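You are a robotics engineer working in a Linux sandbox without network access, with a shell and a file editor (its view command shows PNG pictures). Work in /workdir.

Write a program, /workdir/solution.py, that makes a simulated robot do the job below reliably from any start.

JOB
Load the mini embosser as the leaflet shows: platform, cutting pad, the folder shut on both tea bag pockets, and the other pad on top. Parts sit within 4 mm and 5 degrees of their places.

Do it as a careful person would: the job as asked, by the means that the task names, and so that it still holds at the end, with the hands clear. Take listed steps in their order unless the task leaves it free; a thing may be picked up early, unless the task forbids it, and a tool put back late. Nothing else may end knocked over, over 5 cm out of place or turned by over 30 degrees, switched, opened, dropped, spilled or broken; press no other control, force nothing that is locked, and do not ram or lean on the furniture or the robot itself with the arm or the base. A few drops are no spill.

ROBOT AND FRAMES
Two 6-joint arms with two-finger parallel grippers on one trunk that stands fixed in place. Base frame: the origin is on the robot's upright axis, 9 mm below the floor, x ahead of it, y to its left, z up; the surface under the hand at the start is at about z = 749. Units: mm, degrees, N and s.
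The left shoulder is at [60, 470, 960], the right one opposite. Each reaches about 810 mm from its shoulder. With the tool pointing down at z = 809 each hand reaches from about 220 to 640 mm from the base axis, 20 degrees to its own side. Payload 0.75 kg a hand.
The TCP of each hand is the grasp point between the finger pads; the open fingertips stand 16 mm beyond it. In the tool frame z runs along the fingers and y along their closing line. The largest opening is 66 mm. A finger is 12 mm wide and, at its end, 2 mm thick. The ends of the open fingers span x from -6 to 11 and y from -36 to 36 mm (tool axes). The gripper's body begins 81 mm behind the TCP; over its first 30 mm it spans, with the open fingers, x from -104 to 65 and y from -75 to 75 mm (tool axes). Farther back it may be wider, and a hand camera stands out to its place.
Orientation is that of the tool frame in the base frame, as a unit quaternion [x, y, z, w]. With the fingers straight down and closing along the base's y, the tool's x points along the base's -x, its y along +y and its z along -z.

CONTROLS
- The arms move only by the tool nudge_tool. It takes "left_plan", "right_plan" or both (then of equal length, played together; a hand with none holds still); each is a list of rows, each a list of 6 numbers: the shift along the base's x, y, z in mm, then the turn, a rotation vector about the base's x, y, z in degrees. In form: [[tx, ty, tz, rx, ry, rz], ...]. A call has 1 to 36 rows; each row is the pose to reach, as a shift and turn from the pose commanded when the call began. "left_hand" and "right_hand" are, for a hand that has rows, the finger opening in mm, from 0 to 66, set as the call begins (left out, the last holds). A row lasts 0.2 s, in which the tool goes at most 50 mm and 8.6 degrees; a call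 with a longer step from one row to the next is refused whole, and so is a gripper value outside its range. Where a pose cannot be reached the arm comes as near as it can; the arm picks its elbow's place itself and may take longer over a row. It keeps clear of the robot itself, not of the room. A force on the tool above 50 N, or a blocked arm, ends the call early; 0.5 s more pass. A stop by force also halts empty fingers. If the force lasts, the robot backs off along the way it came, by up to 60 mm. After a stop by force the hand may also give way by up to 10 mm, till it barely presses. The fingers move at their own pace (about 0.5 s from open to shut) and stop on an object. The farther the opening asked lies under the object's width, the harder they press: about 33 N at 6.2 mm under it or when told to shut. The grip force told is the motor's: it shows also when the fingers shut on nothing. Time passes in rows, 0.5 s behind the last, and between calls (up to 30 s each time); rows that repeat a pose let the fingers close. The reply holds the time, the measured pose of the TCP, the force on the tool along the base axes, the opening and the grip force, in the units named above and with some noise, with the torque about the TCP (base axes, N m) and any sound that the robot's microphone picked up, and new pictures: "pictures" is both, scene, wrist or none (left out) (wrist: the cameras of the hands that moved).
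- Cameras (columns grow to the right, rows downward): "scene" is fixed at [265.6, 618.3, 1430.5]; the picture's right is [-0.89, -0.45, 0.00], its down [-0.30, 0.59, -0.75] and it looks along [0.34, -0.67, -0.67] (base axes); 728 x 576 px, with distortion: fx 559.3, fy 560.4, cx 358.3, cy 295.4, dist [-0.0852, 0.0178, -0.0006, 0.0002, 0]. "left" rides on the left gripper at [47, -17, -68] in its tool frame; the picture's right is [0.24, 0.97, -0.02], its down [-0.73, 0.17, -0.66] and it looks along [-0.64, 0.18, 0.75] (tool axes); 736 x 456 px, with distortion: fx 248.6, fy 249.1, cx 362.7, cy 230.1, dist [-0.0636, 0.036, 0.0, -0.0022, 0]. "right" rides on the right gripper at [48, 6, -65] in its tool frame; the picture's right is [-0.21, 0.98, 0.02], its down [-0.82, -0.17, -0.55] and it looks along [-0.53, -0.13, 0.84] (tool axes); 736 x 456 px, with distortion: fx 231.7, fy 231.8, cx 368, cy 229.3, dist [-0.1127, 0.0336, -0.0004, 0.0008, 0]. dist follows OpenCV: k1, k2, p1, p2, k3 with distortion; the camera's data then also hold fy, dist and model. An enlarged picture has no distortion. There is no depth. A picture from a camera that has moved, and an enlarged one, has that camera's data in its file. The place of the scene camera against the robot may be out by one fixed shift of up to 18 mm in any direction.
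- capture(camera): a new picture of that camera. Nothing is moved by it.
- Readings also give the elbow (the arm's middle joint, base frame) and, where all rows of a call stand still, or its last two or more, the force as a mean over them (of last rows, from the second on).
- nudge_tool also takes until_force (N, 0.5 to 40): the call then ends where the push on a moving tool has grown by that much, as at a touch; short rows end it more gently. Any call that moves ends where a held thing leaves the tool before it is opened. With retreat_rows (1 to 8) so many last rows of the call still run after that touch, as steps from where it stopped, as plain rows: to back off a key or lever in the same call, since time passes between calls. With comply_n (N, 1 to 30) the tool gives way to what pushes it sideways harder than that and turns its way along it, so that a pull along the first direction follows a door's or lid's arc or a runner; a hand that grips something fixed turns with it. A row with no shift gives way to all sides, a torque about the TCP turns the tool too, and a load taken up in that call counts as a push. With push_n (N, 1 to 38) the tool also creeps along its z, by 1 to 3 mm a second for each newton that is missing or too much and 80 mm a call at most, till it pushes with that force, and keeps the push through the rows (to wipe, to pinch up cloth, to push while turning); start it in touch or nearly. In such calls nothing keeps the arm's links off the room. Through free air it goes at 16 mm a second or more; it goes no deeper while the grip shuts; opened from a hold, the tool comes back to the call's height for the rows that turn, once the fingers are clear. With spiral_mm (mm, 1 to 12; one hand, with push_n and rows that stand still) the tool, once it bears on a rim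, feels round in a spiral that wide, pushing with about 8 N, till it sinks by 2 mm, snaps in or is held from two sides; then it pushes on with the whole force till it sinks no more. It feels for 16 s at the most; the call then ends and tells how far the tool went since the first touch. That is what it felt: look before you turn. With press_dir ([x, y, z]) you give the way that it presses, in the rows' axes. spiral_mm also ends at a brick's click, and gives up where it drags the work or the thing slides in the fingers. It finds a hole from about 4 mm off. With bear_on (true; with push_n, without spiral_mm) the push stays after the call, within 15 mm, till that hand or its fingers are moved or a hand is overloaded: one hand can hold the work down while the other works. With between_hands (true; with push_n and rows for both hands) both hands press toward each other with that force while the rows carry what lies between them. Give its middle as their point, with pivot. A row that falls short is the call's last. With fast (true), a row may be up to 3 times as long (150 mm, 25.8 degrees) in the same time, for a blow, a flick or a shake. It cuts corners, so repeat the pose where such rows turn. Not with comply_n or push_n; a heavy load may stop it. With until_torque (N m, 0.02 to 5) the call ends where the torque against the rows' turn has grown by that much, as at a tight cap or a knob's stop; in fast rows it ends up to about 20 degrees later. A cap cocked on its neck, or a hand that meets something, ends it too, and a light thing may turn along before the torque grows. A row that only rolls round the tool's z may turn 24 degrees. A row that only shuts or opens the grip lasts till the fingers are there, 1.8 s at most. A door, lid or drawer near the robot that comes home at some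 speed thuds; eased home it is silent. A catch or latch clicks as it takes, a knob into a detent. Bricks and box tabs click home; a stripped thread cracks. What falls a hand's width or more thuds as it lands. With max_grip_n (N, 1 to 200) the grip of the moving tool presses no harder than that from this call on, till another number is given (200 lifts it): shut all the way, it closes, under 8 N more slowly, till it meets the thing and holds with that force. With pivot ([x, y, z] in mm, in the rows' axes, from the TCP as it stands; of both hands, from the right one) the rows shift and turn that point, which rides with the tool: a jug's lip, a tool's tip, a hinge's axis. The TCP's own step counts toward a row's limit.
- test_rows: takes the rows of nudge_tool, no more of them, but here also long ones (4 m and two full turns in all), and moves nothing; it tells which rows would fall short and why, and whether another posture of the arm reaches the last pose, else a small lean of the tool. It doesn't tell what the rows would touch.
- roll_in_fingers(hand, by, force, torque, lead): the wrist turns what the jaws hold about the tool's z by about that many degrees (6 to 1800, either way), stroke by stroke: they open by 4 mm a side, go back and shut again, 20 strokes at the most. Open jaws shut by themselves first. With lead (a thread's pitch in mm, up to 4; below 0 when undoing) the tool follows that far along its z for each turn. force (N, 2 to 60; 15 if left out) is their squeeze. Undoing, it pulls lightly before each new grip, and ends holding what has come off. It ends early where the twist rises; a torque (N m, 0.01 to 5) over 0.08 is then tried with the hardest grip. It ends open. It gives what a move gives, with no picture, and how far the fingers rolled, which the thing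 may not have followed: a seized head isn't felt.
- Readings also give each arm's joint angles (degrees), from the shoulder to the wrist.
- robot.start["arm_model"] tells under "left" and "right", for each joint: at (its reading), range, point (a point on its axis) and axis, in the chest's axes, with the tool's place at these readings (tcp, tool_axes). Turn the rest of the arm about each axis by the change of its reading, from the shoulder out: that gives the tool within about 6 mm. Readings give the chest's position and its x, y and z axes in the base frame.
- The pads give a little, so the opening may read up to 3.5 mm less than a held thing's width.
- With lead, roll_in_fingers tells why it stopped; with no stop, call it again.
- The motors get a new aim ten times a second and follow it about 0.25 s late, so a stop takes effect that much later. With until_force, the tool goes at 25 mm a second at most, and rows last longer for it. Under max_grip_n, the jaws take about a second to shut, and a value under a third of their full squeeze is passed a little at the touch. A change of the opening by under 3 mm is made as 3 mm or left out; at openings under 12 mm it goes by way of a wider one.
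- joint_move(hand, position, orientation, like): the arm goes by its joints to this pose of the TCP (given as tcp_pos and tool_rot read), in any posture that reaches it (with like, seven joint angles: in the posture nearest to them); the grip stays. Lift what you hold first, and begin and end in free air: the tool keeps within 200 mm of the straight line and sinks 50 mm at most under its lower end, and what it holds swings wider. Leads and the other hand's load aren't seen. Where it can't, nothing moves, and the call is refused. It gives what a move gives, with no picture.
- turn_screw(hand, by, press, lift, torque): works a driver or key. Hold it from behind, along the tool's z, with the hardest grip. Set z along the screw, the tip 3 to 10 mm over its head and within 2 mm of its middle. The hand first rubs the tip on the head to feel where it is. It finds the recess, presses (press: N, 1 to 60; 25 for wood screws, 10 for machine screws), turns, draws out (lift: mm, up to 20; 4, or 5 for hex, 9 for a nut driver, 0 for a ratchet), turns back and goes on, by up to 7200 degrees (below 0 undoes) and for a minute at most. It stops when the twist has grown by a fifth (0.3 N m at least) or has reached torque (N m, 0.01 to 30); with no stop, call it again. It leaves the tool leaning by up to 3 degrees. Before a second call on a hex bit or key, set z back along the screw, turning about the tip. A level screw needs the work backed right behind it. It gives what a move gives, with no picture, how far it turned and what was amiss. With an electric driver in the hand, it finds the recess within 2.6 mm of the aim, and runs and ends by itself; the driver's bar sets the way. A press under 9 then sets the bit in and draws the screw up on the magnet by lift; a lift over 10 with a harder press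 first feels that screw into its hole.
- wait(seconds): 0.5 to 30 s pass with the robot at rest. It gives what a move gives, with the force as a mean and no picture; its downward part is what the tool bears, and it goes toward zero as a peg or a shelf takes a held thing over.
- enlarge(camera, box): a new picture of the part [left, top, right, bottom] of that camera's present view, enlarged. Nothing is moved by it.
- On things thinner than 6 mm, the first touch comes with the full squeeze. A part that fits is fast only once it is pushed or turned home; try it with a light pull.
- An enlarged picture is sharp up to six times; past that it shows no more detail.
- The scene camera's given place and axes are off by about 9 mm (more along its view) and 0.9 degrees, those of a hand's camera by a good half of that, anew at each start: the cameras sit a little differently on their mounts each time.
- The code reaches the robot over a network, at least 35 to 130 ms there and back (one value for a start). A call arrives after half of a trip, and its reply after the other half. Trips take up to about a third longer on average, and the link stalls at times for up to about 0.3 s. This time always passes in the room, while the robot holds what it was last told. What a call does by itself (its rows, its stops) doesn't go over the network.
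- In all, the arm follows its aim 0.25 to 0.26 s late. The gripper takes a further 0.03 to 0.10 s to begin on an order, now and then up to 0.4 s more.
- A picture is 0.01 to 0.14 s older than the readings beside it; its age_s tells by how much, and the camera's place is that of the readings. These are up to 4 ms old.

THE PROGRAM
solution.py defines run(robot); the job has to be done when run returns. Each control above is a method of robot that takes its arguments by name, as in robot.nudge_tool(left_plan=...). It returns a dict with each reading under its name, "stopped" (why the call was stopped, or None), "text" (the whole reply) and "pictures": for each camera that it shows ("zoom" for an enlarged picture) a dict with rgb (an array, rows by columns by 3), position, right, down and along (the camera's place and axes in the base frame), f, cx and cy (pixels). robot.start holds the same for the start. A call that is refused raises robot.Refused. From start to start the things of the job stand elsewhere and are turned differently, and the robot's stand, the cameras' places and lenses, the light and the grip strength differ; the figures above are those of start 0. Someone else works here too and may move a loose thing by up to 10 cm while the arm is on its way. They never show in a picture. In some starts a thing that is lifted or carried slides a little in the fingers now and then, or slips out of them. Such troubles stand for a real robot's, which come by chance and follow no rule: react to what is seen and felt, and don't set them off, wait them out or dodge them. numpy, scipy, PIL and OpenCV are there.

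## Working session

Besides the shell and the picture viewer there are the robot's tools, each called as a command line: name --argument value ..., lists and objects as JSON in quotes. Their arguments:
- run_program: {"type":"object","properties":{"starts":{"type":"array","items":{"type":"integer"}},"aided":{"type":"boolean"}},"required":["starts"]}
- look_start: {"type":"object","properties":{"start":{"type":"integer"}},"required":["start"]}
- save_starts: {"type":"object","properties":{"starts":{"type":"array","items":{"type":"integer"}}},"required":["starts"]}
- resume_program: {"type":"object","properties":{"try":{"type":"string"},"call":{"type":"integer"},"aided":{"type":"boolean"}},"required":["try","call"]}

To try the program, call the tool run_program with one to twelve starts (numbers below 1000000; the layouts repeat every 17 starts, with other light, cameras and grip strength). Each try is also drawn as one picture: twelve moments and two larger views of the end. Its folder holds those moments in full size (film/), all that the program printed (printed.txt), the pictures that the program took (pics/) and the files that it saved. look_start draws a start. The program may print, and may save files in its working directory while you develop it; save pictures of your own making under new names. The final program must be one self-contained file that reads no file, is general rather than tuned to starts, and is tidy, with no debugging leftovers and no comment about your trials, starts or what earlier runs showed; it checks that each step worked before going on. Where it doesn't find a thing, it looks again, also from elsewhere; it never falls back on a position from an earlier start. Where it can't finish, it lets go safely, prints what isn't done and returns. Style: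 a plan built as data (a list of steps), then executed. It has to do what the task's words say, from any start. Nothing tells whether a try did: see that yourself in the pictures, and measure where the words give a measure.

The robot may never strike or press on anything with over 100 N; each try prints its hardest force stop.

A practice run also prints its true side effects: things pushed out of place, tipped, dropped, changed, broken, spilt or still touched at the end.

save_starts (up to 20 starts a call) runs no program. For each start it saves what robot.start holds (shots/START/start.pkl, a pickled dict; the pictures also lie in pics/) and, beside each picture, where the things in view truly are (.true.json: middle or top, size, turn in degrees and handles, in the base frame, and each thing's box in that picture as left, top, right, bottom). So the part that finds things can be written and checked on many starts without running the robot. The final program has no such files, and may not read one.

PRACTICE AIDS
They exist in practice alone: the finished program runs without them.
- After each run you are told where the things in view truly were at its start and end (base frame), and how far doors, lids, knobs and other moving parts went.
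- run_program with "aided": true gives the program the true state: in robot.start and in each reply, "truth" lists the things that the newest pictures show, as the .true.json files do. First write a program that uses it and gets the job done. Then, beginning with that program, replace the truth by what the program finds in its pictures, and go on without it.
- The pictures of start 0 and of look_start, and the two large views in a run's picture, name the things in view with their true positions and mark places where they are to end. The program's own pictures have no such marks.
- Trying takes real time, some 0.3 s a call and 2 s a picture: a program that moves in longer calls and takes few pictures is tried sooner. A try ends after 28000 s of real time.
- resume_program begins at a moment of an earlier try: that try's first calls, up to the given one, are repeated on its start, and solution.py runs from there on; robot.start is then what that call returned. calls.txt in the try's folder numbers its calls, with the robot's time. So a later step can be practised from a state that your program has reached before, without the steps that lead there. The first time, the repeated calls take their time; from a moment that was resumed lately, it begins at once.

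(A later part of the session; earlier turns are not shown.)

```bash
cd /workdir && cat src/g_arm.py src/h_parts.py
```

```text
# ---------------------------------------------------------------- moving an arm

class Trouble(Exception):
    """A step did not go as planned."""


def first_of(ways):
    for way in ways:
        return way
    raise Trouble("it is out of the arm's reach")


def tip_pose(place, yaw=0.0, lean=0.0, roll=0.0):
    """Fingers down and closing along v, camera toward -u; lean takes the wrist toward +u, roll toward -v."""
    return pose(place, rot((0, 0, yaw)) @ rot((roll, 0, 0)) @ np.diag([-1.0, 1, -1]) @ rot((0, lean, 0)))


def line_of(start, end, step, turn):
    """Poses from one to the other, the first left out."""
    way = between(start, end)
    count = int(max(1, np.ceil(norm(way[:3]) / step), np.ceil(norm(way[3:]) / turn)))
    return [moved(start, way * (i + 1) / count) for i in range(count)]


class Arm:
    """One arm, steered by the true pose of its fingertips in the board frame."""

    def __init__(self, robot, side):
        self.robot, self.side = robot, side
        self.chain = Chain(robot.start, side)
        self.read(robot.start)
        view = View(robot.start["pictures"][side])
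        self.focal = view.focal[0]
        self.sight = unit(view.rays(np.mgrid[:view.rows:2, :view.cols:2][::-1].reshape(2, -1).T + .5)).astype(np.float32)
        self.sight = self.sight.reshape((view.rows + 1) // 2, -1, 3)
        self.model = Calibration(self.chain, flat(*WORKSPACE, -90), inv(self.tool @ pose(TIP)) @ view.told)
        self.command = self.joints + self.chain.sag(self.joints)
        self.heading = np.zeros(6)
        # For each joint: its steady lag, its dead band and its passing jitter, with their covariance.
        self.servo = np.c_[np.zeros(6), DEAD_BAND, np.zeros(6)]
        self.servo_doubt = np.array([np.diag([.4, .03 + .12 * band, jitter]) ** 2
                                     for band, jitter in zip(DEAD_BAND, JOINT_JITTER)])

    def read(self, reply):
        side = self.side
        self.tool = pose(reply[side + "_tcp_pos"], Rotation.from_quat(reply[side + "_tool_rot"]).as_matrix())
        self.joints = self.chain.solve(self.tool, np.array(reply[side + "_joint angles"], float)[self.chain.real])[0]
        self.opening = float(reply[side + "_opening"])
        self.squeeze = float(reply[side + "_grip_force"])

    @property
    def tip(self):
        return self.model.tip(self.joints)

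    def posture(self, goal):
        """The joints for a pose, with elbow up and wrist unflipped; None if it is out of easy reach."""
        tool = inv(self.model.base) @ goal
        shoulder = self.chain.points[1]
        hand = norm(self.chain.tool[:3, 3] - self.chain.points[4]) + TIP[2]
        reach = tool[:3, 3] - tool[:3, 2] * hand - shoulder
        if norm(reach) > 602:
            return None
        swing = np.degrees(np.arctan2(reach[1], reach[0]))
        seed = np.array([swing * self.chain.axes[0, 2], 35, 80, 0, 66, 0])
        first = self.model.tip(seed)
        first_axes = rot(np.degrees(np.cross(first[:3, 2], goal[:3, 2]))) @ first[:3, :3]
        spin = self.chain.links(seed)[2][5] @ self.chain.forward(seed)[:3, 2]
        seed[5] = spin * yaw_of(first_axes.T @ goal[:3, :3])
        joints, miss = seed, 0.0
        for via in line_of(self.model.tip(seed), goal, 100, 20):
            joints, miss = self.model.joints_for(via, joints)
        joints[5] = wrap(joints[5])
        return joints if miss < .1 and self.easy(joints, 1.5) else None

    def easy(self, joints, margin):
        """Whether the joints are off their limits, with neither elbow nor wrist stretched straight."""
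        limits = self.chain.limits
        return bool((joints > limits[:, 0] + margin).all() and (joints < limits[:, 1] - margin).all()
                    and joints[2] > 20 + 5 * margin and joints[4] > 6 + 5 * margin)

    def route(self, joints, goals, step=25.0, turn=6.0, margin=0.0):
        """The joints along straight lines through the poses, or None if the arm cannot follow them."""
        path, here = [], self.model.tip(joints)
        for goal in goals:
            for via in line_of(here, goal, step, turn):
                last, (joints, miss) = joints, self.model.joints_for(via, joints)
                if miss > 1 or not self.easy(joints, margin) or np.abs(joints - last).max() > 40:
                    return None
                path.append(joints)
            here = goal
        return path

    def can_pass(self, first, *others):
        joints = self.posture(first)
        return joints is not None and self.route(joints, others, margin=1.2) is not None

    def move(self, *goals, step=25.0, turn=6.0, grip=None, look=False):
        """Goes through the poses along straight lines; gives a picture from the end if asked to look."""
        path = self.route(self.joints, goals, step, turn)
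        if path is None:
            raise Trouble(f"the {self.side} arm cannot reach {np.round(goals[-1][:3, 3])}")
        return self.follow(path, grip, look)

    def swing(self, goal, floor=0.0, grip=None, look=False):
        """Goes to a pose by the joints, so that the wrist unwinds; the tips keep above `floor` on the way."""
        end = self.posture(goal)
        if end is None:
            raise Trouble(f"the {self.side} arm cannot reach {np.round(goal[:3, 3])}")
        start, origin = self.joints, self.tip[:3, 3]
        count = int(max(2, np.abs(end - start).max() / 6, norm(goal[:3, 3] - origin) / 25)) + 1
        path = []
        for share in np.linspace(0, 1, count + 1)[1:]:
            joints = start + (end - start) * share
            place = origin + (goal[:3, 3] - origin) * share
            place[2] = max(place[2], min(floor, goal[2, 3] + 40 * count * (1 - share)))
            straight = self.model.joints_to(place, joints)
            path.append(straight if self.easy(straight, 0) else joints)
        return self.follow(path, grip, look)

    def follow(self, path, grip, look):
        """Plays joint angles, leading each joint by its dead band."""
        if np.abs(path[-1] - ([self.joints] + path)[-2]).max() > 1:
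            before = ([self.joints] + path)[-2]
            path = path[:-1] + [before + (path[-1] - before) * share for share in (.55, .85, 1)]
        commands, heading, last = [], self.heading, self.joints
        for count, joints in enumerate(path):
            turned = np.where(np.abs(joints - last) > .04, np.sign(joints - last), heading)
            lead = self.servo[:, 0] + self.servo[:, 1] * turned + self.servo[:, 2] * .75 * .9 ** count
            if np.abs(turned - heading)[1] > .5:
                commands.append(last + self.chain.sag(last) + lead - .15 * self.servo[:, 1] * turned)
            commands.append(joints + self.chain.sag(joints) + lead)
            heading, last = turned, np.where(np.abs(joints - last) > .04, joints, last)
        start = self.joints
        reply = self.send(commands, grip, look)
        self.learn(heading, start, len(path))
        return self.picture(reply) if look else None

    def send(self, commands, grip, look):
        side, reply, options = self.side, None, {}
        poses, here = [], self.chain.forward(self.command)
        for command in commands:
            poses += line_of(here, self.chain.forward(command), 45, 7)
            here = poses[-1]
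        poses.append(here)
        if grip is not None:
            options[side + "_hand"] = float(np.clip(grip, 0, WIDE_OPEN))
        origin = self.chain.forward(self.command)
        while poses:
            rows = []
            while poses and len(rows) < 36 and (not rows or norm(np.array(rows[-1][3:])) < 100):
                here = poses.pop(0)
                rows.append(between(origin, here).tolist())
            if look and not poses:
                options["pictures"] = "wrist"
            reply = self.call(rows, **options)
            origin = here
            if reply["stopped"]:
                raise Trouble(f"the {side} arm was stopped: {reply['stopped']}")
        self.command = commands[-1]
        return reply

    def learn(self, heading, start, rows):
        """Updates each joint's lag and dead band from where it came to rest."""
        lag = self.command - self.joints - self.chain.sag(self.joints)
        travel = self.joints - start
        fade = .75 * .9 ** (rows - 1)
        for j in range(6):
            decay = np.diag([1, 1, fade])
            state = decay @ self.servo[j]
            drift = min(.03 + .012 * np.abs(travel).max(), .3)
            doubt = decay @ self.servo_doubt[j] @ decay + np.diag(
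                [drift ** 2, (.25 * drift * DEAD_BAND[j]) ** 2, JOINT_JITTER[j] ** 2 * (1 - fade ** 2)])
            slack = (lag[j] - state[0] - state[2]) / state[1]
            self.heading[j] = heading[j] if abs(travel[j]) > .05 or rows > 3 else np.clip(slack, -1, 1)
            if abs(self.heading[j]) == 1:
                row = np.array([1, self.heading[j], 1])
                gain = doubt @ row / (row @ doubt @ row + .04 ** 2)
                state = state + gain * (lag[j] - row @ state)
                doubt = doubt - np.outer(gain, row @ doubt)
            state[1] = np.clip(state[1], .5 * DEAD_BAND[j], 1.6 * DEAD_BAND[j])
            self.servo[j], self.servo_doubt[j] = state, doubt

    def settle(self, goal, within=(1.0, .6, .7), tries=7, spare=0.0):
        """Corrects the pose till it is within these distances (along, across the jaws, up) of the goal.

        It may stay higher by `spare`, so that it does not bear on what it touches.
        """
        across = unit(goal[:3, 1] * (1, 1, 0))
        axes = np.array([np.cross(across, (0, 0, 1)), across, (0, 0, 1)])
        for attempt in range(tries + 1):
            aim = shifted(goal, z=np.clip(self.tip[2, 3] - goal[2, 3], 0, spare))
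            miss = between(self.tip, aim)
            off = max((np.abs(axes @ miss[:3]) / within).max(), abs(miss[5]) / within[1], norm(miss[3:]) / (2 * within[1]))
            if off < 1 + .08 * attempt or attempt == tries:
                return
            self.move(aim, step=8)

    def jaws(self, opening):
        """Sets the fingers and waits for them."""
        self.call([[0.0] * 6] * 2, **{self.side + "_hand": float(opening)})

    def call(self, rows, **options):
        """One call of nudge_tool. After a stop, the robot takes the pose that it has got to as its command."""
        reply = self.robot.nudge_tool(**{self.side + "_plan": rows}, **options)
        self.read(reply)
        if reply["stopped"]:
            self.command = self.joints + self.chain.sag(self.joints) + self.servo[:, 0]
            self.servo_doubt[:, 0, 0] += 1
            self.heading = np.zeros(6)
        return reply

    def look(self):
        return self.picture(self.robot.capture(camera=self.side))

    def picture(self, reply):
        """The hand camera's view with its pose in the board frame; each one also betters the calibration."""
        view = View(reply["pictures"][self.side])
        view.opening = self.opening
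        view.clear = ~cv2.resize(self.finger_mask().astype(np.uint8), (view.cols, view.rows),
                                 interpolation=cv2.INTER_NEAREST).astype(bool)
        found = find_camera(view, self.model.camera(self.joints)[0], self.model.doubt(self.joints))
        if found is not None:
            self.model.add(self.joints, *found)
        view.located, view.joints = found is not None, self.joints
        view.frame, view.tip = self.model.camera(self.joints)[0], self.tip
        return view

    def finger_mask(self):
        to_camera = inv(self.model.mount)
        margin = .012 if self.model.finger_sightings else .05
        mask = np.zeros(self.sight.shape[:2], bool)
        for side in (-1, 1):
            within = []
            for start, end, outward in FINGER_OUTLINE:
                start, end, out = carry(to_camera, (np.array([start, end, np.add(start, outward)])
                                                    + (0, self.opening / 2, 0)) * (1, side, 1))
                normal = unit(np.cross(start, end))
                within.append(self.sight @ (normal * np.sign(normal @ out)).astype(np.float32) < margin)
            mask |= within[0] & within[1] & (within[2] | within[3])
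        return mask


# ---------------------------------------------------------------- finding the parts

class Kind(NamedTuple):
    """A flat part. Its pose is that of the middle of its top, with x along its length."""
    name: str
    length: float
    width: float
    thickness: float
    corner: float       # how much of each edge is lost to its corners
    shade: tuple        # the range of its brightness, as the log of a multiple of the board's
    opacity: float = 1.0
    sense: int = 0      # 1 if it is always brighter than what lies round it
    green: bool = False
    bends: bool = False


PLATFORM = Kind("platform", 146, 58, 13.5, 3, (.15, 3))
PAD = Kind("cutting pad", 146, 58, 3, 7, (0, .5), .45, bends=True)
FOLDER = Kind("folder", 132, 57.4, 2, 2, (.45, 3), .9, sense=1)
FLAP = Kind("flap", 132, 56, 2, 2, (0, 3), .4)
POCKET = Kind("pocket", 58, 44, 1, 2, (-1, 3), green=True, bends=True)
HINGE = (0.0, 27.8, 1.0)


def flap_pose(folder, angle):
    """The flap's inner face when it stands open by that angle."""
    return folder @ pose(HINGE, rot((180 - angle, 0, 0))) @ pose((0, 28.5, -1))


def outline(kind, frame, eye, bow=0.0):
    """Probes round a part as seen from the eye: its far, near, right and left edge."""
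    eye, probes = carry(inv(frame), eye), []
    half = np.array([kind.length, kind.width, 0]) / 2
    for out in np.array([(0, 1, 0), (0, -1, 0), (1, 0, 0), (-1, 0, 0)]):
        along = np.abs(out[[1, 0, 2]]) * half
        edge = stroke(out * half - along, out * half + along, out, 3.5, kind.corner)
        if (eye - out * half) @ out > 0:
            edge[::1 if kind.thickness < 5 else 2, :, 2] -= kind.thickness
        edge[..., 2] -= kind.bends * bow * np.abs(edge[..., 0] / half[0]) ** 1.6
        probes.append(edge)
    return [carry(frame, edge) for edge in probes]


def fit_part(views, kind, frame, doubt, reaches=(7, 4, 3), edges=3, bow=0.0):
    """A part's pose fitted to at least so many of its edges, and how well they bear it out, from 0 to 1.

    The doubt is that of its shift and turn in its own axes, and of its bow.
    """
    def probes(step, view):
        return np.vstack(outline(kind, frame @ moved(np.eye(4), step[:6]), view.frame[:3, 3], bow + step[6]))

    step, _, met, seen = fit_edges(views, probes, np.zeros(7), np.maximum(doubt, .01), reaches, kind.sense)
    ends = np.cumsum([len(edge) for edge in outline(kind, frame, frame[:3, 3])])[:-1]
    shares = [hits.sum() / tries.sum() for hits, tries in zip(np.split(met, ends), np.split(seen, ends))
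              if tries.sum() > 5]
    return frame @ moved(np.eye(4), step[:6]), (min(shares) + np.mean(shares)) / 2 if len(shares) >= edges else 0.0


class Chart:
    """Several views laid together on a level plane: edge directions, and colours against the board's."""

    CELL = 2.0

    def __init__(self, views, middle, half):
        self.corner = np.array([middle[0] - half[0], middle[1] - half[1], middle[2]])
        total = count = 0
        for view in views:
            fine, valid = view.from_above(pose(middle), *half, self.CELL / 2)
            plain = cv2.morphologyEx(np.log(fine + 12), cv2.MORPH_OPEN, np.ones((4, 4), np.uint8), anchor=(1, 1))
            plain = cv2.GaussianBlur(np.roll(plain, (1, 1), (0, 1)), (0, 0), 1.3)[::2, ::2]
            valid = cv2.erode(valid.astype(np.uint8), np.ones((9, 9), np.uint8))[::2, ::2, None]
            down, right = np.gradient(plain, axis=(0, 1))
            twice = ((right + 1j * down) ** 2).mean(2)
            twice /= np.abs(twice) + .022 ** 2
            total = total + np.dstack([twice.real, twice.imag, plain - view.ground()]) * valid
            count = count + valid.astype(np.float32)
        mean = (total / np.maximum(count, 1)).astype(np.float32)
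        self.edges, self.colour, self.valid = mean[..., :2], mean[..., 2:], count[..., 0] > 0

    def matches(self, kind):
        """Where the colour is the part's."""
        shade = self.colour.mean(2)
        green = self.colour[..., 1] - self.colour[..., 0] > .25
        return (shade > kind.shade[0]) & (shade < kind.shade[1]) & (green == kind.green)

    def candidates(self, kind, count):
        """The likeliest level poses of a part."""
        size = int(np.hypot(kind.length, kind.width) / 2 / self.CELL) + 2
        grid = lattice(size * self.CELL, size * self.CELL, self.CELL)[..., :2]
        colour = np.where(self.valid, self.matches(kind), .5).astype(np.float32)
        yaws, scores = np.arange(-90, 90, 3), []
        for yaw in yaws:
            x, y = np.moveaxis(np.abs(grid @ rot((0, 0, yaw))[:2, :2]) - (kind.length / 2, kind.width / 2), 2, 0)
            facing = self.edges @ rot((0, 0, 2 * yaw))[:2, 0].astype(np.float32)
            terms = [(np.where(self.valid, np.maximum(sign * facing, 0) ** 2, .2).astype(np.float32),
                      np.exp(-.5 * (across / 1.3) ** 2) * (along < -kind.corner))
                     for sign, across, along in ((1, x, y), (-1, y, x))] + [(colour, (x < -2) & (y < -2))]
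            scores.append(np.prod([cv2.filter2D(image, -1, (mask / mask.sum()).astype(np.float32))
                                   for image, mask in terms], 0))
        best, turn = np.max(scores, 0) * self.valid, np.argmax(scores, 0)
        for _ in range(count):
            row, col = np.unravel_index(best.argmax(), best.shape)
            yield flat(*(self.corner + np.array([col, row, 0]) * self.CELL), yaws[turn[row, col]])
            cv2.circle(best, (int(col), int(row)), int(.3 * kind.width / self.CELL), 0, -1)


def surface(views, frame, half_x, half_y):
    """A patch's brightness against the board's, its greenness, and how much print it bears."""
    found = []
    for view in views:
        colours, valid = view.from_above(frame, half_x, half_y, .8)
        if valid.mean() > .6:
            colours = np.log(colours + 12) - view.ground()
            grey = cv2.blur(colours.mean(2), (2, 2))
            ink = cv2.morphologyEx(grey, cv2.MORPH_BLACKHAT, np.ones((1, 9), np.uint8))
            found.append((np.median(grey[valid]), np.median((colours[..., 1] - colours[..., 0])[valid]),
                          np.percentile(ink[valid], 70)))
    return np.median(found, 0) if found else np.full(3, np.nan)


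def end_contrast(views, kind, frame):
    """By how much a part is brighter or greener than what lies beyond the less distinct of its ends."""
    steps = []
    for way in (frame, frame @ flat(0, 0, 0, 180)):
        inner, outer = (surface(views, way @ pose((kind.length / 2 + side, 0, 0)), 3, kind.width / 2 - 8) for side in (-5, 5))
        steps.append((inner - outer)[:2].max())
    return np.nan_to_num(steps, nan=1.0).min()


def flap_contrast(views, folder, angle):
    """How plainly the flap's free edges show where they would be at that angle, from 0 to 1."""
    steps = [0.0]
    for view in views:
        far, _, right, left = outline(FLAP, flap_pose(folder, angle), view.frame[:3, 3])
        slopes, _, _, seen = edge_profiles(view, np.vstack([far, right, left]), 3)
        steps += list(np.minimum(norm(slopes.sum(1) / 4)[seen] / .25, 1))
    return float(np.mean(steps))


def identify(views, kind, frame):
    """The pose turned the right way round if what lies there looks like that part, or None.

    The platform's title and the folder's flap are on the +y side, a pocket's notch is at its +x end.
    """
    shade, green, _ = surface(views, frame, kind.length / 2 - 4, kind.width / 2 - 4)
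    if not kind.shade[0] < shade < kind.shade[1] or (green > .25) != kind.green:
        return None
    ways = sorted((frame, frame @ flat(0, 0, 0, 180)), key=lambda way: abs(yaw_of(way)))
    if kind is POCKET:
        signs = [-surface(views, way @ pose((22, 0, 0)), 4, 14)[1] for way in ways]
        return ways[np.argmax(signs)] if np.ptp(signs) > .15 else None
    titles = [surface(views, way @ pose((0, 15.5, 0)), 54, 4)[2] for way in ways]
    if (np.ptp(titles) > .07) != (kind is PLATFORM):
        return None
    if kind is FOLDER:
        flaps = [flap_contrast(views, way, 180) for way in ways]
        return ways[np.argmax(flaps)] if np.ptp(flaps) > .15 else None
    return ways[np.argmax(titles)] if kind is PLATFORM else ways[0]


def confirm(views, kind, guess):
    """The pose of a part that lies about there, level or tipped, with its edges' score; or None."""
    edges = 3 if len(views) > 1 else 4
    frame, score = fit_part(views, kind, guess, (4, 4, 5, 0, 0, 4, 1), (9, 5, 3), edges)
    if score < .75:
        for tip in ((0, 0, 0), (22, 0, 0), (-22, 0, 0), (0, 14, 0), (0, -14, 0)):
            other, better = fit_part(views, kind, guess @ pose((0, 0, norm(tip) / 2), rot(tip)),
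                                     (8, 8, 8, 8, 8, 5, 1), (14, 9, 5, 3), edges)
            if better > score + .12:
                frame, score = other, better - .1
    score *= min(end_contrast(views, kind, frame) / .15, 1)
    frame = identify(views, kind, frame) if score > .6 and frame[2, 3] > kind.thickness - 5 else None
    return None if frame is None else (frame, score)


def search(views, kind, middle, half, count=3):
    """The poses of all parts of a kind that show in a region, the surest first."""
    found = filter(None, (confirm(views, kind, guess) for guess in Chart(views, middle, half).candidates(kind, count)))
    frames = []
    for frame, _ in sorted(found, key=lambda pair: -pair[1]):
        if all(norm(frame[:2, 3] - other[:2, 3]) > .6 * kind.width for other in frames):
            frames.append(frame)
    return frames


def new_layer(before, after, kind, place):
    """The pose of a pale layer that was laid near its place between two views from one spot, or None."""
    half, cell = (kind.length / 2 + 30, kind.width / 2 + 24), .5
    (old, was_seen), (new, is_seen) = (view.from_above(place, *half, cell) for view in (before, after))
    old, new = (cv2.GaussianBlur(image, (0, 0), 1.2) for image in (old, new))
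    valid = cv2.erode((was_seen & is_seen).astype(np.uint8), np.ones((7, 7), np.uint8)).astype(bool)
    grid = lattice(*half, cell)[..., :2]

    def beyond(yaw):
        return (np.abs(grid @ rot((0, 0, yaw))[:2, :2]) - (kind.length / 2, kind.width / 2)).max(2)

    core = valid & (beyond(0) < -8)
    if core.sum() < 1000:
        return None
    old *= np.median(((new + 12) / (old + 12))[valid & (beyond(0) > 8)], 0)
    veiled = old * (1 - kind.opacity)
    veiled += np.median((new - veiled)[core], 0)
    bare, covered = (norm(np.log((new + 12) / np.maximum(model + 12, 1))) / np.sqrt(3) for model in (old, veiled))
    gain = ((bare - covered) / (bare + covered + .04) * valid).astype(np.float32)
    best = (0.0, None)
    for yaw in np.arange(-15, 15.1, .75):
        mask = np.clip(.5 - beyond(yaw) / cell, 0, 1).astype(np.float32)
        score = cv2.filter2D(gain, -1, mask / mask.sum(), borderType=cv2.BORDER_CONSTANT)
        if score.max() > best[0]:
            best = (score.max(), place @ flat(*grid.reshape(-1, 2)[score.argmax()], 0, yaw))
    return best[1] if best[0] > .12 else None
```

```bash
cd /workdir && cat src/i_bench.py src/j_carry.py
```

```text
# ---------------------------------------------------------------- looking round the board

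class Bench:
    """Both arms, what is in their way, and where the loose parts were last seen."""

    # Where each hand looks from at first, as (u, v, z, yaw, lean, roll), the postures well apart.
    ROUNDS = {"left": ((-235, -100, 130, 180, 30, 0), (-260, -60, 100, 140, 15, 0), (-235, -100, 110, 90, 10, 0),
                       (-235, -110, 100, 10, 0, 0), (-235, -100, 90, 190, 30, 15), (-235, -115, 70, 180, 35, 0)),
              "right": ((220, -50, 130, 0, 30, 0), (240, 100, 120, 0, 30, 15), (180, 20, 110, 90, 0, 0),
                        (50, 50, 130, -10, 45, 15), (-60, -100, 100, 0, 40, 10), (40, -100, 80, 0, 35, 0),
                        (220, -60, 70, 0, 42, 0))}

    def __init__(self, robot):
        self.left, self.right = Arm(robot, "left"), Arm(robot, "right")
        self.loose = defaultdict(list)      # for each kind, the poses of those that still lie about
        self.laid = defaultdict(list)       # and of those on the stack
        self.stands = []        # where parts lay raised on sticks, with their kinds
        self.flap_up = False
        self.holder = None      # while a part is held: the arm, where it may let go, and its least opening
        self.stack_view = None

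    def note_laid(self, kind, frame):
        self.laid[kind].append(frame)
        del self.loose[kind][:1]

    def floor_under(self, kind, frame, tip):
        """How low the fingers may go beside a part."""
        fingers = carry(tip, [(0, side * WIDE_OPEN / 2, 0) for side in (-1, -.6, .6, 1)]) * (1, 1, 0)
        if inside(fingers, EMBOSSER[0], 8).any():
            return max(frame[2, 3] - kind.thickness + .3, RAIL_TOP + 1)
        return -.5

    def let_go(self, kind):
        """After a mishap: puts back what a hand may still hold, opens the hands and draws them back."""
        if self.holder is not None:
            (arm, put_back, least), self.holder = self.holder, None
            self.loose[kind].insert(0, arm.tip)
            if arm.opening > least:
                with suppress(Trouble):
                    arm.swing(shifted(put_back, z=15), arm.tip[2, 3] + 10)
                    arm.move(put_back, step=8)
        for arm in (self.right, self.left):
            with suppress(Trouble):
                arm.jaws(min(arm.opening + 12, WIDE_OPEN))
                arm.move(shifted(arm.tip @ pose((0, 0, -25)), z=15))
        self.park(self.left)

    def obstacles(self):
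        top = max((frame[2, 3] for frames in self.laid.values() for frame in frames), default=0)
        boxes = [*EMBOSSER, LEAFLET, ((-400, -400, -50), (500, 400, 8)),
                 ((STACK_U - 73, BED_V - 29, 0), (STACK_U + 73, BED_V + 29, top))]
        if self.flap_up:
            boxes.append(((STACK_U - 68, BED_V + 25, 0), (STACK_U + 68, BED_V + 34, top + 59)))
        return boxes

    def fits(self, arm, tip):
        """Whether the arm can take a pose with its hand touching nothing."""
        hand = carry(tip, HAND)
        return (not any(inside(hand, box, 5).any() for box in self.obstacles())
                and not inside(carry(inv(arm.model.base), hand), STAND, 3).any() and arm.posture(tip) is not None)

    def travel(self, arm, goal, **options):
        """Takes an empty hand to a pose, high over whatever stands on its way."""
        here = arm.tip
        if norm(between(here, goal)[:2]) < 40 and norm(between(here, goal)[3:]) < 25 and not self.near_embosser(goal):
            return arm.move(goal, **options)
        floor = 125 if self.near_embosser(here) or self.near_embosser(goal) else 65
        if here[2, 3] < floor - 15:
            arm.move(shifted(here, v=-10, z=floor - 10 - here[2, 3]))
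        return arm.swing(goal, floor, **options)

    @staticmethod
    def near_embosser(frame):
        return frame[1, 3] > -10 and -260 < frame[0, 3] < 135

    def look_at(self, arm, point, farther=0.0, rolls=(0, 12, 24, 36)):
        """A view of a point between the open fingers, from above or by one of these angles toward the robot."""
        yaw, side = (0, 1) if arm is self.right else (180, -1)
        for roll, lean in product(rolls, (42, 30, 15, 0)):
            axes = tip_pose((0, 0, 0), yaw, lean, side * roll)[:3, :3]
            upward = unit(axes @ arm.model.mount[:3, 3])
            height = max(55, .48 * arm.focal - 95) + farther
            if self.near_embosser(pose(point)):
                height = max(height, (122 - point[2]) / upward[2])
            goal = pose(point + upward * height, axes)
            if self.fits(arm, goal):
                return self.travel(arm, goal, grip=WIDE_OPEN, look=True)
        raise Trouble(f"the {arm.side} hand cannot look at {np.round(point)}")

    def go_round(self, arm):
        """Views of one hand's side of the board; the first round also calibrates the arm."""
        stops = [tip_pose(stop[:3], *stop[3:]) for stop in self.ROUNDS[arm.side]]
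        toward_middle = -np.sign(stops[0][0, 3])
        for along, across in ((60, 60), (120, 40), (40, 0), (-20, 90), (60, 130), (140, 110)):
            first = shifted(stops[0], toward_middle * along, across, 25)
            if not arm.model.sightings and arm.posture(first) is not None:
                arm.swing(first, 150, grip=WIDE_OPEN, look=True)
        if not arm.model.sightings:
            raise Trouble(f"the {arm.side} hand's camera does not find the board")
        views = [arm.swing(stop, 125, grip=WIDE_OPEN, look=True) for stop in stops if arm.posture(stop) is not None]
        arm.model.add_fingers(views)
        return views

    def survey(self):
        """Looks over the whole board and notes where the loose parts lie."""
        self.park(self.right)
        views = self.go_round(self.left)
        self.park(self.left)
        self.loose[FOLDER] = self.lying(views, FOLDER, (-170, -20), (200, 180))
        views = self.go_round(self.right)
        for kind in (PLATFORM, PAD, POCKET):
            self.loose[kind] = self.lying(views, kind, (110, 0), (280, 200))
        self.stands += [(kind, frame) for kind, frames in self.loose.items() for frame in frames
                        if frame[2, 3] > kind.thickness + 5]

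    def park(self, arm):
        if arm.model.sightings:
            self.travel(arm, tip_pose((-340, -70, 180), 160, 10) if arm is self.left else tip_pose((170, -70, 170), 0, 25))

    def lying(self, views, kind, middle, half, levels=()):
        """The parts of a kind that show in a region, but for those already laid."""
        frames = []
        for level in sorted({kind.thickness, max(kind.thickness, 12), *levels}):
            frames += [frame for frame in search(views, kind, (*middle, level), half, 4)
                       if all(norm(between(frame, other)[:2]) > 20 for other in frames + self.laid[kind])]
        return frames

    def find(self, arm, kind):
        """Goes and looks for a loose part, first where one was last seen; gives its pose and the views."""
        for again in (False, True):
            if again:
                self.survey()
            while self.loose[kind]:
                last, views = self.loose[kind][0], []
                point = np.r_[last[:2, 3], min(last[2, 3], 25)]
                levels = (30, 45) if self.near_embosser(last) else ()
                for aside, farther, half in ((0, 0, 110), (45, 20, 150), (-20, 70, 190)):
                    views.append(self.look_at(arm, point + (aside, 0, 0), farther))
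                    frames = self.lying(views, kind, point[:2], (half, half), levels)
                    if frames:
                        self.loose[kind][0] = min(frames, key=lambda frame: norm(frame[:2, 3] - point[:2]))
                        return self.loose[kind][0], views
                self.loose[kind].pop(0)
        raise Trouble(f"no {kind.name} is to be seen")


# ---------------------------------------------------------------- laying a part that is held by its edges

class Grip(NamedTuple):
    """How the right hand takes a part by its long edges and lets it go again."""
    along: float        # from the part's middle toward the wrist
    depth: float        # of the fingers' heels under its top
    leans: tuple
    before: float       # the openings to come with, to hold with and to let go with
    shut: float
    after: float
    force: float        # the least squeeze that shows it held
    sag: float          # of its ends, when it hangs in the fingers
    drop: float         # how high it is let go, so that the heels clear what lies below
    rolls: tuple        # how far it may be tipped toward the robot then
    throw: tuple = (0, 0, 0, 0)     # how it shifts and turns as it falls flat
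    askew: tuple = (0,)     # how far the hand may be tipped against it when taking it


GRIPS = {PLATFORM: Grip(7, 7.5, (42, 30, 15), WIDE_OPEN, 50, WIDE_OPEN, 10, 0, 1, (0, 4, 8, 12), askew=(0, 4, -4, 8, -8)),
         PAD: Grip(4, 7, (42, 30), WIDE_OPEN, 57, WIDE_OPEN, .8, 10, 5, (0, 4, 8, 12, 16)),
         POCKET: Grip(2, 5.5, (35, 42), 54, 42, 47, 0, -4, 7, (30, 34), (-1.8, 4, 0, 3.7))}
PRESS = 1.0         # how far under a surface the fingers aim to rest on it
SQUASH = 4.5        # the most that the jaws read under the width of a part that they hold


def grasp(grip, lean):
    """The tip's pose in the part's frame."""
    return tip_pose((grip.along * lean / grip.leans[0], 0, -grip.depth), 0, lean) @ inv(pose(HEEL))


def tipped(kind, frame, roll):
    """A part's pose tipped up about its near edge."""
    return frame @ pose((0, -kind.width / 2, 0), rot((roll, 0, 0))) @ pose((0, kind.width / 2, 0))


def overlap(kind, frame, other_kind, other, margin):
    points = carry(inv(other) @ frame, lattice(kind.length / 2, kind.width / 2, 2))[..., :2]
    return bool((np.abs(points) < (other_kind.length / 2 + margin, other_kind.width / 2 + margin)).all(-1).any())


def choose_way(bench, kind, lying, place):
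    """The grasp, the tip's pose for it and where the part is let go.

    If no grasp serves at both ends, that is a free spot on the board where it can be taken anew.
    """
    arm, grip = bench.right, GRIPS[kind]

    def fits(tip, rise):
        return bench.fits(arm, tip) and arm.posture(shifted(tip, z=rise)) is not None

    def is_free(spot):
        others = [(other, frame) for other, frames in bench.loose.items() for frame in frames
                  if other is not kind or norm(between(frame, lying)[:2]) > 30]
        return not any(overlap(kind, spot, *other, 10) for other in others + bench.stands)

    direct = [(lean, tipped(kind, place @ inv(flat(*grip.throw)), roll)) for roll, lean in product(grip.rolls, grip.leans)
              if lean > 32 or roll == 0]
    spots = [flat(u, v, kind.thickness) for u, v in ((255, 80), (55, -25), (-120, -55), (135, -70), (255, 120))]
    by_a_spot = [(0, spot) for spot in spots if is_free(spot)]
    for askew, (lean, end) in product(grip.askew, direct + by_a_spot):
        held = grasp(grip, lean)
        first = lying @ pose(held[:3, 3], rot((askew, 0, 0)) @ held[:3, :3])
        if (lean == 0 or abs(yaw_of(lying)) < 100) and fits(first, 35) and fits(end @ held, grip.drop + 10):
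            if lean == 0 or abs(arm.posture(first)[5] - arm.posture(end @ held)[5]) < 150:
                return held, first, end
    raise Trouble(f"the {kind.name} lies where it cannot be taken")


def seen_again(views, kind, frame):
    """A part's pose bettered by these views, the last of which has to show it still there."""
    loose = 3 * (tilt_of(frame) > 4)
    now, score = fit_part(views[-1:], kind, frame, (3, 3, .7, 0, 0, 3, 1))
    if score < .5:
        raise Trouble(f"the {kind.name} is no longer where it was")
    if norm(between(frame, now)) > 2.5:
        del views[:-1]
        return now
    return fit_part(views, kind, now, (1, 1, 2, loose, loose, 1, 1), (4, 3))[0]


def holds(arm, kind):
    return kind.width - SQUASH < arm.opening < kind.width + 2 and abs(arm.squeeze) >= GRIPS[kind].force


def check_grip(arm, kind):
    if not holds(arm, kind):
        raise Trouble(f"the fingers do not hold the {kind.name}")


def take(bench, kind, lying, views, place):
    """Grips a part and lifts it clear; gives the grasp and where it is to be let go."""
    arm, grip = bench.right, GRIPS[kind]
    held, first, end = choose_way(bench, kind, lying, place)
    aim = inv(lying) @ first
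    bench.travel(arm, shifted(first, z=35), grip=grip.before)
    for height in (grip.depth + 16, grip.depth + 5):
        arm.move(shifted(lying @ aim, z=height), step=10)
        if height < grip.depth + 10:
            arm.settle(shifted(lying @ aim, z=height), (2, 1, 2))
        if views:
            views.append(arm.look())
            lying = seen_again(views, kind, lying)
    goal = lying @ aim
    floor = bench.floor_under(kind, lying, goal)
    goal = shifted(goal, z=max(0, floor - carry(goal, HEEL)[2]))
    arm.move(goal, step=5)
    for firmer in (0, 0, 0, 1, 1):
        arm.settle(goal, (2, 1, .7), tries=4)
        arm.jaws(grip.shut - firmer)
        if holds(arm, kind) and arm.opening > grip.shut - firmer - 1.4:
            break
        arm.jaws(grip.before)
    check_grip(arm, kind)
    bench.holder = arm, shifted(arm.tip, z=grip.depth + 1), kind.width - SQUASH
    return shifted(held, *between(aim, inv(lying) @ arm.tip)[:3] * (1, 0, 1)), end


def in_hand(arm, view, kind, held):
    """The grasp as the view shows it, and how far the part's lower end hangs under its middle."""
    check_grip(arm, kind)
    sag, guess = GRIPS[kind].sag, view.tip @ inv(held)
    fits = [fit_part([view], kind, guess @ pose((slide, 0, 0), rot((0, pitch, 0))), (4, .5, 1, 1.5, 4, 1.5, 3),
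                     (10, 6, 4, 3), 4, sag) for slide, pitch in ((0, 0), (-6, 0), (6, 0), (0, -8), (0, 8))]
    frame, score = max(fits, key=lambda fit: fit[1] - .004 * norm(between(guess, fit[0])))
    slid = (inv(frame) @ view.tip)[:3, 3] - held[:3, 3]
    if score < .5 or abs(slid[2]) > 7:
        if kind is POCKET:
            raise Trouble("the pocket is not in the hand")
        return held, sag
    droop = abs((inv(guess) @ frame)[2, 0]) * kind.length / 2
    return shifted(held, slid[0], 0, slid[2] * (kind is PLATFORM)), max(sag + droop, 0)


def lay(bench, step, lying):
    """Brings a part to its place, from the board or from where it lies amiss on the stack."""
    arm, kind, grip, views = bench.right, step.kind, GRIPS[step.kind], []
    if lying is None:
        lying, views = bench.find(arm, kind)
    held, end = take(bench, kind, lying, views, step.place)
    onto_stack, stops, droop = bench.near_embosser(end), [], 0.0
    if views:
        stops.append(shifted(lying, z=20 + grip.sag))
    if views and onto_stack:
        gate = shifted(end, 165) if lying[0, 3] > 150 and lying[1, 3] > 20 else shifted(end, 25, -85)
        stops.append(shifted(gate, z=grip.drop + 8))
    for stop in stops:
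        held, droop = in_hand(arm, arm.move(shifted(stop @ held, z=droop), step=15, look=True), kind, held)
    goal = shifted(end @ held, z=grip.drop)
    if not views:
        arm.move(shifted(arm.tip, z=6 + grip.sag), step=6)
    elif onto_stack:
        arm.move(shifted(goal, 8, z=7 + droop), step=12)
    else:
        arm.swing(shifted(goal, z=20))
    arm.move(shifted(goal, z=7), step=10)
    arm.settle(shifted(goal, z=7), (2, .8, 2), tries=4)
    if kind.opacity == 1:
        goal = shifted(end @ in_hand(arm, arm.look(), kind, held)[0], z=grip.drop)
    check_grip(arm, kind)
    arm.move(goal, step=5)
    arm.settle(goal, tries=4, spare=1)
    arm.jaws(grip.after)
    bench.holder = None
    arm.move(shifted(arm.tip, 8, -tilt_of(end) / 2, 25), step=10)
    if not onto_stack:
        bench.loose[kind][0] = end
        lay(bench, step, None)



def slide(bench, step, lying):
    """Slides a thin part to its place with the fingertips resting on it."""
    arm = bench.right
    holds = (tip_pose((0, 0, 0), yaw - yaw_of(lying) / 2, lean) @ inv(pose(HEEL))
             for yaw, lean in product((-45, -30, -60), (30, 42)))
    hold = first_of(hold for hold in holds if bench.fits(arm, lying @ hold) and bench.fits(arm, step.place @ hold))
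    bench.travel(arm, shifted(lying @ hold, 8, -8, 25), grip=8)
    arm.move(shifted(lying @ hold, z=4), step=8)
    arm.settle(shifted(lying @ hold, z=4), (3, 3, 1))
    arm.move(shifted(lying @ hold, z=-PRESS), step=3)
    goal = shifted(step.place @ inv(lying) @ arm.tip, z=-.2)
    arm.move(goal, step=2, turn=2)
    arm.settle(goal, (.8, .8, 1), tries=3, spare=2)
    arm.move(shifted(arm.tip, z=6), shifted(arm.tip, 8, -8, 25), step=6)
```

```bash
cd /workdir && cat src/k_folder.py src/l_plan.py; cat dev.py ed.py lg.sh sh2.py tr.py
```

```text
# ---------------------------------------------------------------- the folder

# The right hand's pose when it pinches the flap, seen from the hinge with y along the flap.
FLAP_PINCH = turned((-90, 0, 0)) @ tip_pose((30, 2, 36), 0, 47)
PINCHED = .45          # the least opening that the jaws read with half of the folder between them
PINCH_SLIP = 5.0        # how far the base slides out of the fingers as they turn it into their line


def check_pinch(arm):
    if not PINCHED < arm.opening < 3:
        raise Trouble(f"the {arm.side} hand does not hold the folder")


def scoop(bench, folder, views):
    """Pinches the base's left end with the left hand and lifts it; gives the tip's pose in the folder's frame."""
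    arm, opening = bench.left, 24
    end, yaw = (1, -30) if abs(yaw_of(folder)) > 90 else (-1, 160)

    def at(inward, up, lean=56):
        axes = (levelled(folder) @ tip_pose((0, 0, 0), yaw, lean) @ flat(0, 0, 0, 90))[:3, :3]
        point = carry(folder, (end * (FOLDER.length / 2 - inward), 11, 0)) + (0, 0, up)
        return pose(point - axes[:, 1] * opening / 2, axes)

    views.append(bench.travel(arm, at(-10, 45), grip=opening, look=True))
    folder = seen_again(views, FOLDER, folder)
    arm.move(at(-10, 2))
    arm.settle(at(-10, 2), (3, 2, 2))
    arm.move(at(-10, -10), step=5)
    arm.settle(at(-10, -10), (3, 2, 1), tries=4)
    arm.move(at(9, -10), step=4)
    arm.jaws(0)
    bench.holder = arm, at(15, 2, 65), PINCHED
    x, y, _ = carry(inv(levelled(folder)), arm.tip[:3, 3])
    arm.move(at(15, 35, 65), at(20, 75, 65), step=8, look=True)
    check_pinch(arm)
    return tip_pose((x + end * PINCH_SLIP, y, -1), yaw, 90) @ flat(0, 0, 0, 90)


def hand_over(bench, held):
    """Passes the folder from the left hand, which has its base, to the right, which takes its flap."""
    left, right = bench.left, bench.right
    if held[0, 3] < 0:
        offers = [pose((u, -115, 65)) @ turned((0, 7, 0), (65, 0, 0)) for u in (-90, -60, -120)]
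    else:
        offers = [pose((u, -80, 90)) @ turned((0, 0, -90), (0, -80, 0)) for u in (-110, -80, -140)]
    pinch, back = pose(HINGE) @ FLAP_PINCH, pose((0, 0, -55))
    offers = [offer for offer in offers if all(arm.posture(offer @ tip @ way) is not None
                                               for arm, tip in ((left, held), (right, pinch)) for way in (np.eye(4), back))]
    if not offers:
        raise Trouble("the hands cannot meet")
    goal = offers[0] @ held
    left.swing(goal, goal[2, 3] + 15, look=True)
    left.settle(goal, (3, 3, 3))
    check_pinch(left)
    goal = left.tip @ inv(held) @ pinch
    right.swing(goal @ back @ back, 130, grip=40)
    right.move(goal @ back, look=True)
    right.move(goal, step=15)
    right.settle(goal, (1.5, 1.5, 1.5))
    right.look()
    right.jaws(0)
    check_pinch(right)
    left.jaws(30)
    bench.holder = right, flap_hold(flat(-120, -70, 14), -20), PINCHED
    left.move(left.tip @ back)


def flap_hold(folder, roll, y=HINGE[1], z=HINGE[2], x=0.0, pinch=FLAP_PINCH):
    """The right tip's pose on the upright flap, with the hinge at that point of the folder's frame."""
    return folder @ pose((x, y, z), rot((90 + roll, 0, 0))) @ pinch


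def measure_pinch(bench):
    """Shows the folder to the left hand's camera; gives the right tip's pose on the flap."""
    left, right = bench.left, bench.right
    shown = flap_hold(flat(-60, -100, 80), -45)
    left.move(shifted(left.tip, -70, z=40))
    if norm(between(right.tip, shown)[3:]) > 45:
        right.move(shifted(right.tip, 50, z=150 - right.tip[2, 3]))
        right.swing(shifted(shown, z=45))
    right.move(shown, look=True)
    views = []
    for roll in (30, 12):
        check_pinch(right)
        guess = right.tip @ inv(pose(HINGE) @ FLAP_PINCH)
        views.append(bench.look_at(left, guess[:3, 3], 30, (roll, roll - 10, roll - 20)))
        folder, score = fit_part(views, FOLDER, guess, (6, 6, 1, 3, 1, 5, 0), (22, 14, 8, 5, 3))
        if score > .65:
            guess = guess @ levelled(inv(guess) @ folder, 0)
            break
    left.move(shifted(left.tip, -100, 20, 30))
    bench.park(left)
    return inv(guess @ pose(HINGE)) @ right.tip


def lay_folder(bench, step, lying):
    """Lays the folder's base on the stack and leaves the flap upright, where the hinge's friction holds it."""
    arm, place = bench.right, step.place
    roll = next((roll for roll in (3, 6, 9, 12) if arm.posture(flap_hold(place, roll, 32, 20)) is not None), 16)
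    bench.park(arm)
    hand_over(bench, scoop(bench, *bench.find(bench.left, FOLDER)))
    pinch = measure_pinch(bench)

    def at(*hinge):
        return flap_hold(place, roll, *hinge, pinch=pinch)

    arm.swing(at(-140, 50, 15))
    arm.move(at(-60, 44, 10), look=True)
    check_pinch(arm)
    arm.move(at(5, 44, 8), at(20, 33, 6), at(26.5, 14, 3), step=8, look=True)
    arm.settle(at(HINGE[1], 12), (2, 1.2, 2), tries=3)
    arm.move(at(HINGE[1], 4), step=4)
    arm.settle(at(HINGE[1], 4), (1.5, 1, .7), tries=3, spare=2)
    arm.look()
    check_pinch(arm)
    arm.jaws(16)
    bench.holder, bench.flap_up = None, True
    if roll > 6:
        arm.move(pose(flap_hold(place, 0, HINGE[1] + 6, 5)[:3, 3], flap_hold(place, roll + 5)[:3, :3]), step=3)
    arm.move(shifted(arm.tip, 37, 0, 34), step=10, look=True)


def shut_flap(bench, step, lying):
    """Leads the flap down with its top edge loose between the fingers."""
    arm, folder = bench.right, bench.laid[FOLDER][0]

    def arc(lean, least_roll, most_roll):
        poses = []
        for angle, beyond, depth in ((90, 0, -22), (90, 0, 18), (75, 8, 18), (60, 8, 18), (45, 8, 18), (30, 8, 18),
                                     (20, 8, 12), (10, 8, 4), (6, 8, 0)):
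            axes = tip_pose((0, 0, 0), 0, lean, np.clip(85 - angle, least_roll, most_roll))[:3, :3]
            edge = carry(flap_pose(np.eye(4), angle), (10, FLAP.width / 2, 0))
            poses.append(folder @ pose(edge + axes @ (0, beyond, depth) * (0, 1, 1), axes))
        return poses[:-1] + [shifted(poses[-1], v=-15)]

    arcs = (arc(lean, least, most) for most, least, lean in product((55, 45), (12, 20, 28), (40, 30, 48, 20)))
    above, astride, *down = first_of(arc for arc in arcs if arm.can_pass(*arc))
    bench.travel(arm, above, grip=44, look=True)
    arm.settle(above, (3, 2, 3))
    arm.move(astride, step=8)
    for opening in (30, 22, 16):
        arm.jaws(opening)
    arm.move(*down, step=5, look=True)
    bench.flap_up = False
    arm.move(shifted(arm.tip, 10, -20, 40))


# ---------------------------------------------------------------- the plan

def see_part(bench, step, before, after):
    """An opaque part's pose if it lies level on the stack."""
    kind, place = step.kind, step.place
    guesses = [place, *Chart([after], place[:3, 3], (90, 60)).candidates(kind, 3)]
    fits = [fit_part([after], kind, guess, (4, 4, .2, 0, 0, 4, 0), (9, 5, 3)) for guess in guesses]
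    for frame, score in sorted(fits, key=lambda fit: -fit[1]):
        distinct = score > .6 if kind.green else score > .4 and end_contrast([after], kind, frame) > .2
        frame = identify([after], kind, frame) if distinct else None
        if frame is not None and all(norm(between(frame, other)[:2]) > 20 for other in bench.laid[kind]):
            return frame
    return None


def see_layer(bench, step, before, after):
    return new_layer(before, after, step.kind, step.place)


class Step(NamedTuple):
    what: str
    act: Callable
    check: Callable
    kind: Kind
    place: np.ndarray       # of the part's top, in the board frame


FOLDER_PLACE = flat(STACK_U, BED_V + .7, 48.7)
PLAN = [
    Step("the platform on the embosser's bed", lay, see_part, PLATFORM, flat(STACK_U, BED_V, 43.7)),
    Step("a cutting pad on the platform", lay, see_layer, PAD, flat(STACK_U, BED_V, 46.7)),
    Step("the open folder on the pad", lay_folder, see_layer, FOLDER, FOLDER_PLACE),
    Step("the inner pocket in the folder", lay, see_part, POCKET, flat(STACK_U - 31.4, BED_V, 49.7)),
    Step("the outer pocket in the folder", lay, see_part, POCKET, flat(STACK_U + 31.4, BED_V, 49.7)),
    Step("the folder shut", shut_flap, see_layer, FLAP, flat(STACK_U, BED_V, 52.7)),
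    Step("the other pad on top", lay, see_layer, PAD, flat(STACK_U, BED_V, 55.7)),
]


def carry_out(bench, step):
    """Works at one step till a look at the stack shows it done."""
    stack = (STACK_U, BED_V, 50.0)
    before, lying = bench.stack_view or bench.look_at(bench.right, stack), None
    if step.kind in (POCKET, FLAP):
        step = step._replace(place=bench.laid[FOLDER][0] @ inv(FOLDER_PLACE) @ step.place)
    for attempt in range(5):
        try:
            step.act(bench, step, lying)
        except Trouble as trouble:
            print(f"{step.what}: {trouble}")
            bench.let_go(step.kind)
        bench.stack_view = bench.look_at(bench.right, stack)
        lying = step.check(bench, step, before, bench.stack_view)
        if lying is not None:
            off = between(step.place, lying)
            if max(norm(off[:2]), abs(off[5])) < 2.5 + .3 * attempt or step.kind in (FOLDER, POCKET, FLAP):
                bench.note_laid(step.kind, lying)
                return
    raise Trouble("it did not work in several attempts")


def run(robot):
    bench, steps = Bench(robot), list(PLAN)
    try:
        bench.survey()
        while steps:
            carry_out(bench, steps[0])
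            steps.pop(0)
    except Trouble as trouble:
        print(f"Stopped, as {trouble}. Not done: {'; '.join(step.what for step in steps)}.")
    bench.park(bench.right)
import glob,pickle,json,time,sys
from mont import mont
for _f in ['src/a_head.py']+[f for f in sorted(glob.glob('src/*.py')) if f!='src/a_head.py']:
    exec(compile(open(_f).read(),_f,'exec'))
np.set_printoptions(precision=2,suppress=True,linewidth=200)
def board_of(truth):
    b=[t for t in truth if 'board' in t['name']][0]
    return flat(*b['centre'],b['yaw'])
def u8(a,g=1): return np.clip(a*g,0,255).astype(np.uint8)
def reading(r,h): return pose(r[h+'_tcp_pos'],Rotation.from_quat(r[h+'_tool_rot']).as_matrix())
def draw(v,probes,im=None,col=(255,0,0),r=8):
    if im is None: im=u8(255*(v.rgb/255)**.7)
    pts=probes[:,0] if np.ndim(probes)==3 else probes
    for p in v.pixels(pts):
        if p[0]>-100: cv2.circle(im,tuple(np.round(p*8).astype(int).tolist()),r,col,-1,cv2.LINE_AA,3)
    return im
def load_views(run):
    d=pickle.load(open(glob.glob(f'runs/{run}*/views.pkl')[0] if '/' not in run else run,'rb'));out=[]
    for m in d['views']:
        out.append(Lazy(m))
    return out,d
class Lazy:
    def __init__(s,m): s.m=m; s.call=m['call']; s.side=m['side']
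    def __call__(s):
        m=s.m;v=View(dict(m['pic'],rgb=cv2.imdecode(m['jpg'],1)))
        for k in('call','side','frame','tip','joints','opening','located','truth'): setattr(v,k,m[k])
        v.clear=np.unpackbits(m['clear'])[:v.rows*v.cols].reshape(v.rows,v.cols).astype(bool)
        return v
def fake_arm(s,side):
    class Rb: pass
    rb=Rb();rb.start=pickle.load(open(f'shots/{s}/start.pkl','rb'));T={}
    for c in('scene','left','right'):
        for t in json.load(open(f'shots/{s}/pics/000_{c}.true.json'))['things']: T[t['name']]=t
    b=T['grey project board'];R=Arm(rb,side);R.model.board=flat(*b['centre'],b['yaw']);R.T=T
    return R
KINDS={'mini platform':'PLATFORM','mini cutting pad':'PAD','mini embossing folder':'FOLDER','small tea bag pocket':'POCKET'}
def truths(truth,d):
    b=[t for t in d['start']['truth'] if 'board' in t['name']][0];B=inv(flat(*b['centre'],b['yaw']));out=[]
    for t in truth or []:
        if t['name'] in KINDS:
            k=globals()[KINDS[t['name']]];c=carry(B,t['centre'])
            out.append((k,flat(c[0],c[1],c[2]+k.thickness/2,wrap(t['yaw']-b['yaw']))@pose((0,.7*(k is FOLDER),0)),t['tilt']))
    return out
def rect(v,P,hu,hv,cell=.4):
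    im,ok=v.from_above(P,hu,hv,cell);return u8(im*(.4+.6*ok[...,None]))[::-1].copy()
def sub(path, old, new, n=1):
    path = path if '/' in path or path.endswith('.py') else __import__('glob').glob(f'src/{path}*')[0]
    s=open(path).read(); assert s.count(old)>=1,(path,old); open(path,'w').write(s.replace(old,new) if n==0 else s.replace(old,new,n))
def fn(path, head, new):
    """replace the def/class starting with `head` (incl. indentation) up to next def at same or lower indentation"""
    import re
    path = path if '/' in path or path.endswith('.py') else __import__('glob').glob(f'src/{path}*')[0]
    s=open(path).read(); i=s.index('\n'+head)+1; ind=len(head)-len(head.lstrip())
    m=re.compile(r'\n+(?= {0,%d}\S)|\n*\Z'%ind).search(s,i+len(head))
    open(path,'w').write(s[:i]+new.strip('\n')+s[m.start():])
#!/bin/bash
# lg.sh RUN [from-pattern]
for d in runs/$1_start*; do echo "== ${d#runs/}"; sed -n "/${2:-.}/,\$p" $d/dev.txt | grep -v "checkpoint\|cpu" | grep -v "${3:-zzzz}" | sed 's/  */ /g; s/\. / /g; s/\.\]/]/g; s/\[ /[/g; s/ \]/]/g; s/\.0 / /g; s/ t0//g; s/cutting //g; s/ end .*//; s/TRUE/T/g' | cut -c1-140; done
from dev import *
# usage: sh2.py scale cols run:call ...
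ims=[];C={}
for a in sys.argv[3:]:
    run,c=a.split(':')
    if run not in C: C[run]=load_views(run)
    V,d=C[run];l=min(V,key=lambda l:abs(l.call-int(c)));v=l()
    im=u8(255*(v.rgb/255)**.7);cv2.putText(im,f'{run[4:]}:{v.call}',(5,28),0,.8,(255,0,0),2);ims.append(im)
mont(ims,'my/a.png',int(sys.argv[2]),float(sys.argv[1]))
from dev import *
V,d=load_views(sys.argv[1]);b=[t for t in d['start']['truth'] if 'board' in t['name']][0];B=inv(board_of(d['start']['truth']));a,z=int(sys.argv[2]),int(sys.argv[3]);seen=[]
for c,n,r in d['replies']:
    if a<=c<=z and r.get('truth'):
        out=[]
        for t in r['truth']:
            if any(k in t['name'] for k in sys.argv[4:]):
                x=np.r_[t['centre'],t.get('yaw',0),t.get('tilt',0),t.get('now',0)]
                if any(k==t['name'] and np.abs(x-y).max()<1.5 for k,y in seen[-8:]): continue
                seen.append((t['name'],x))
                out.append(f"{t['name'].split()[-1]} {carry(B,t['centre']).round().astype(int).tolist()} {round(wrap(t['yaw']-b['yaw'])) if 'yaw' in t else ''} {t.get('tilt','')} {t.get('now','')}".replace(', ',','))
        if out: print(c,' | '.join(out),end=' ; ')
print()
```

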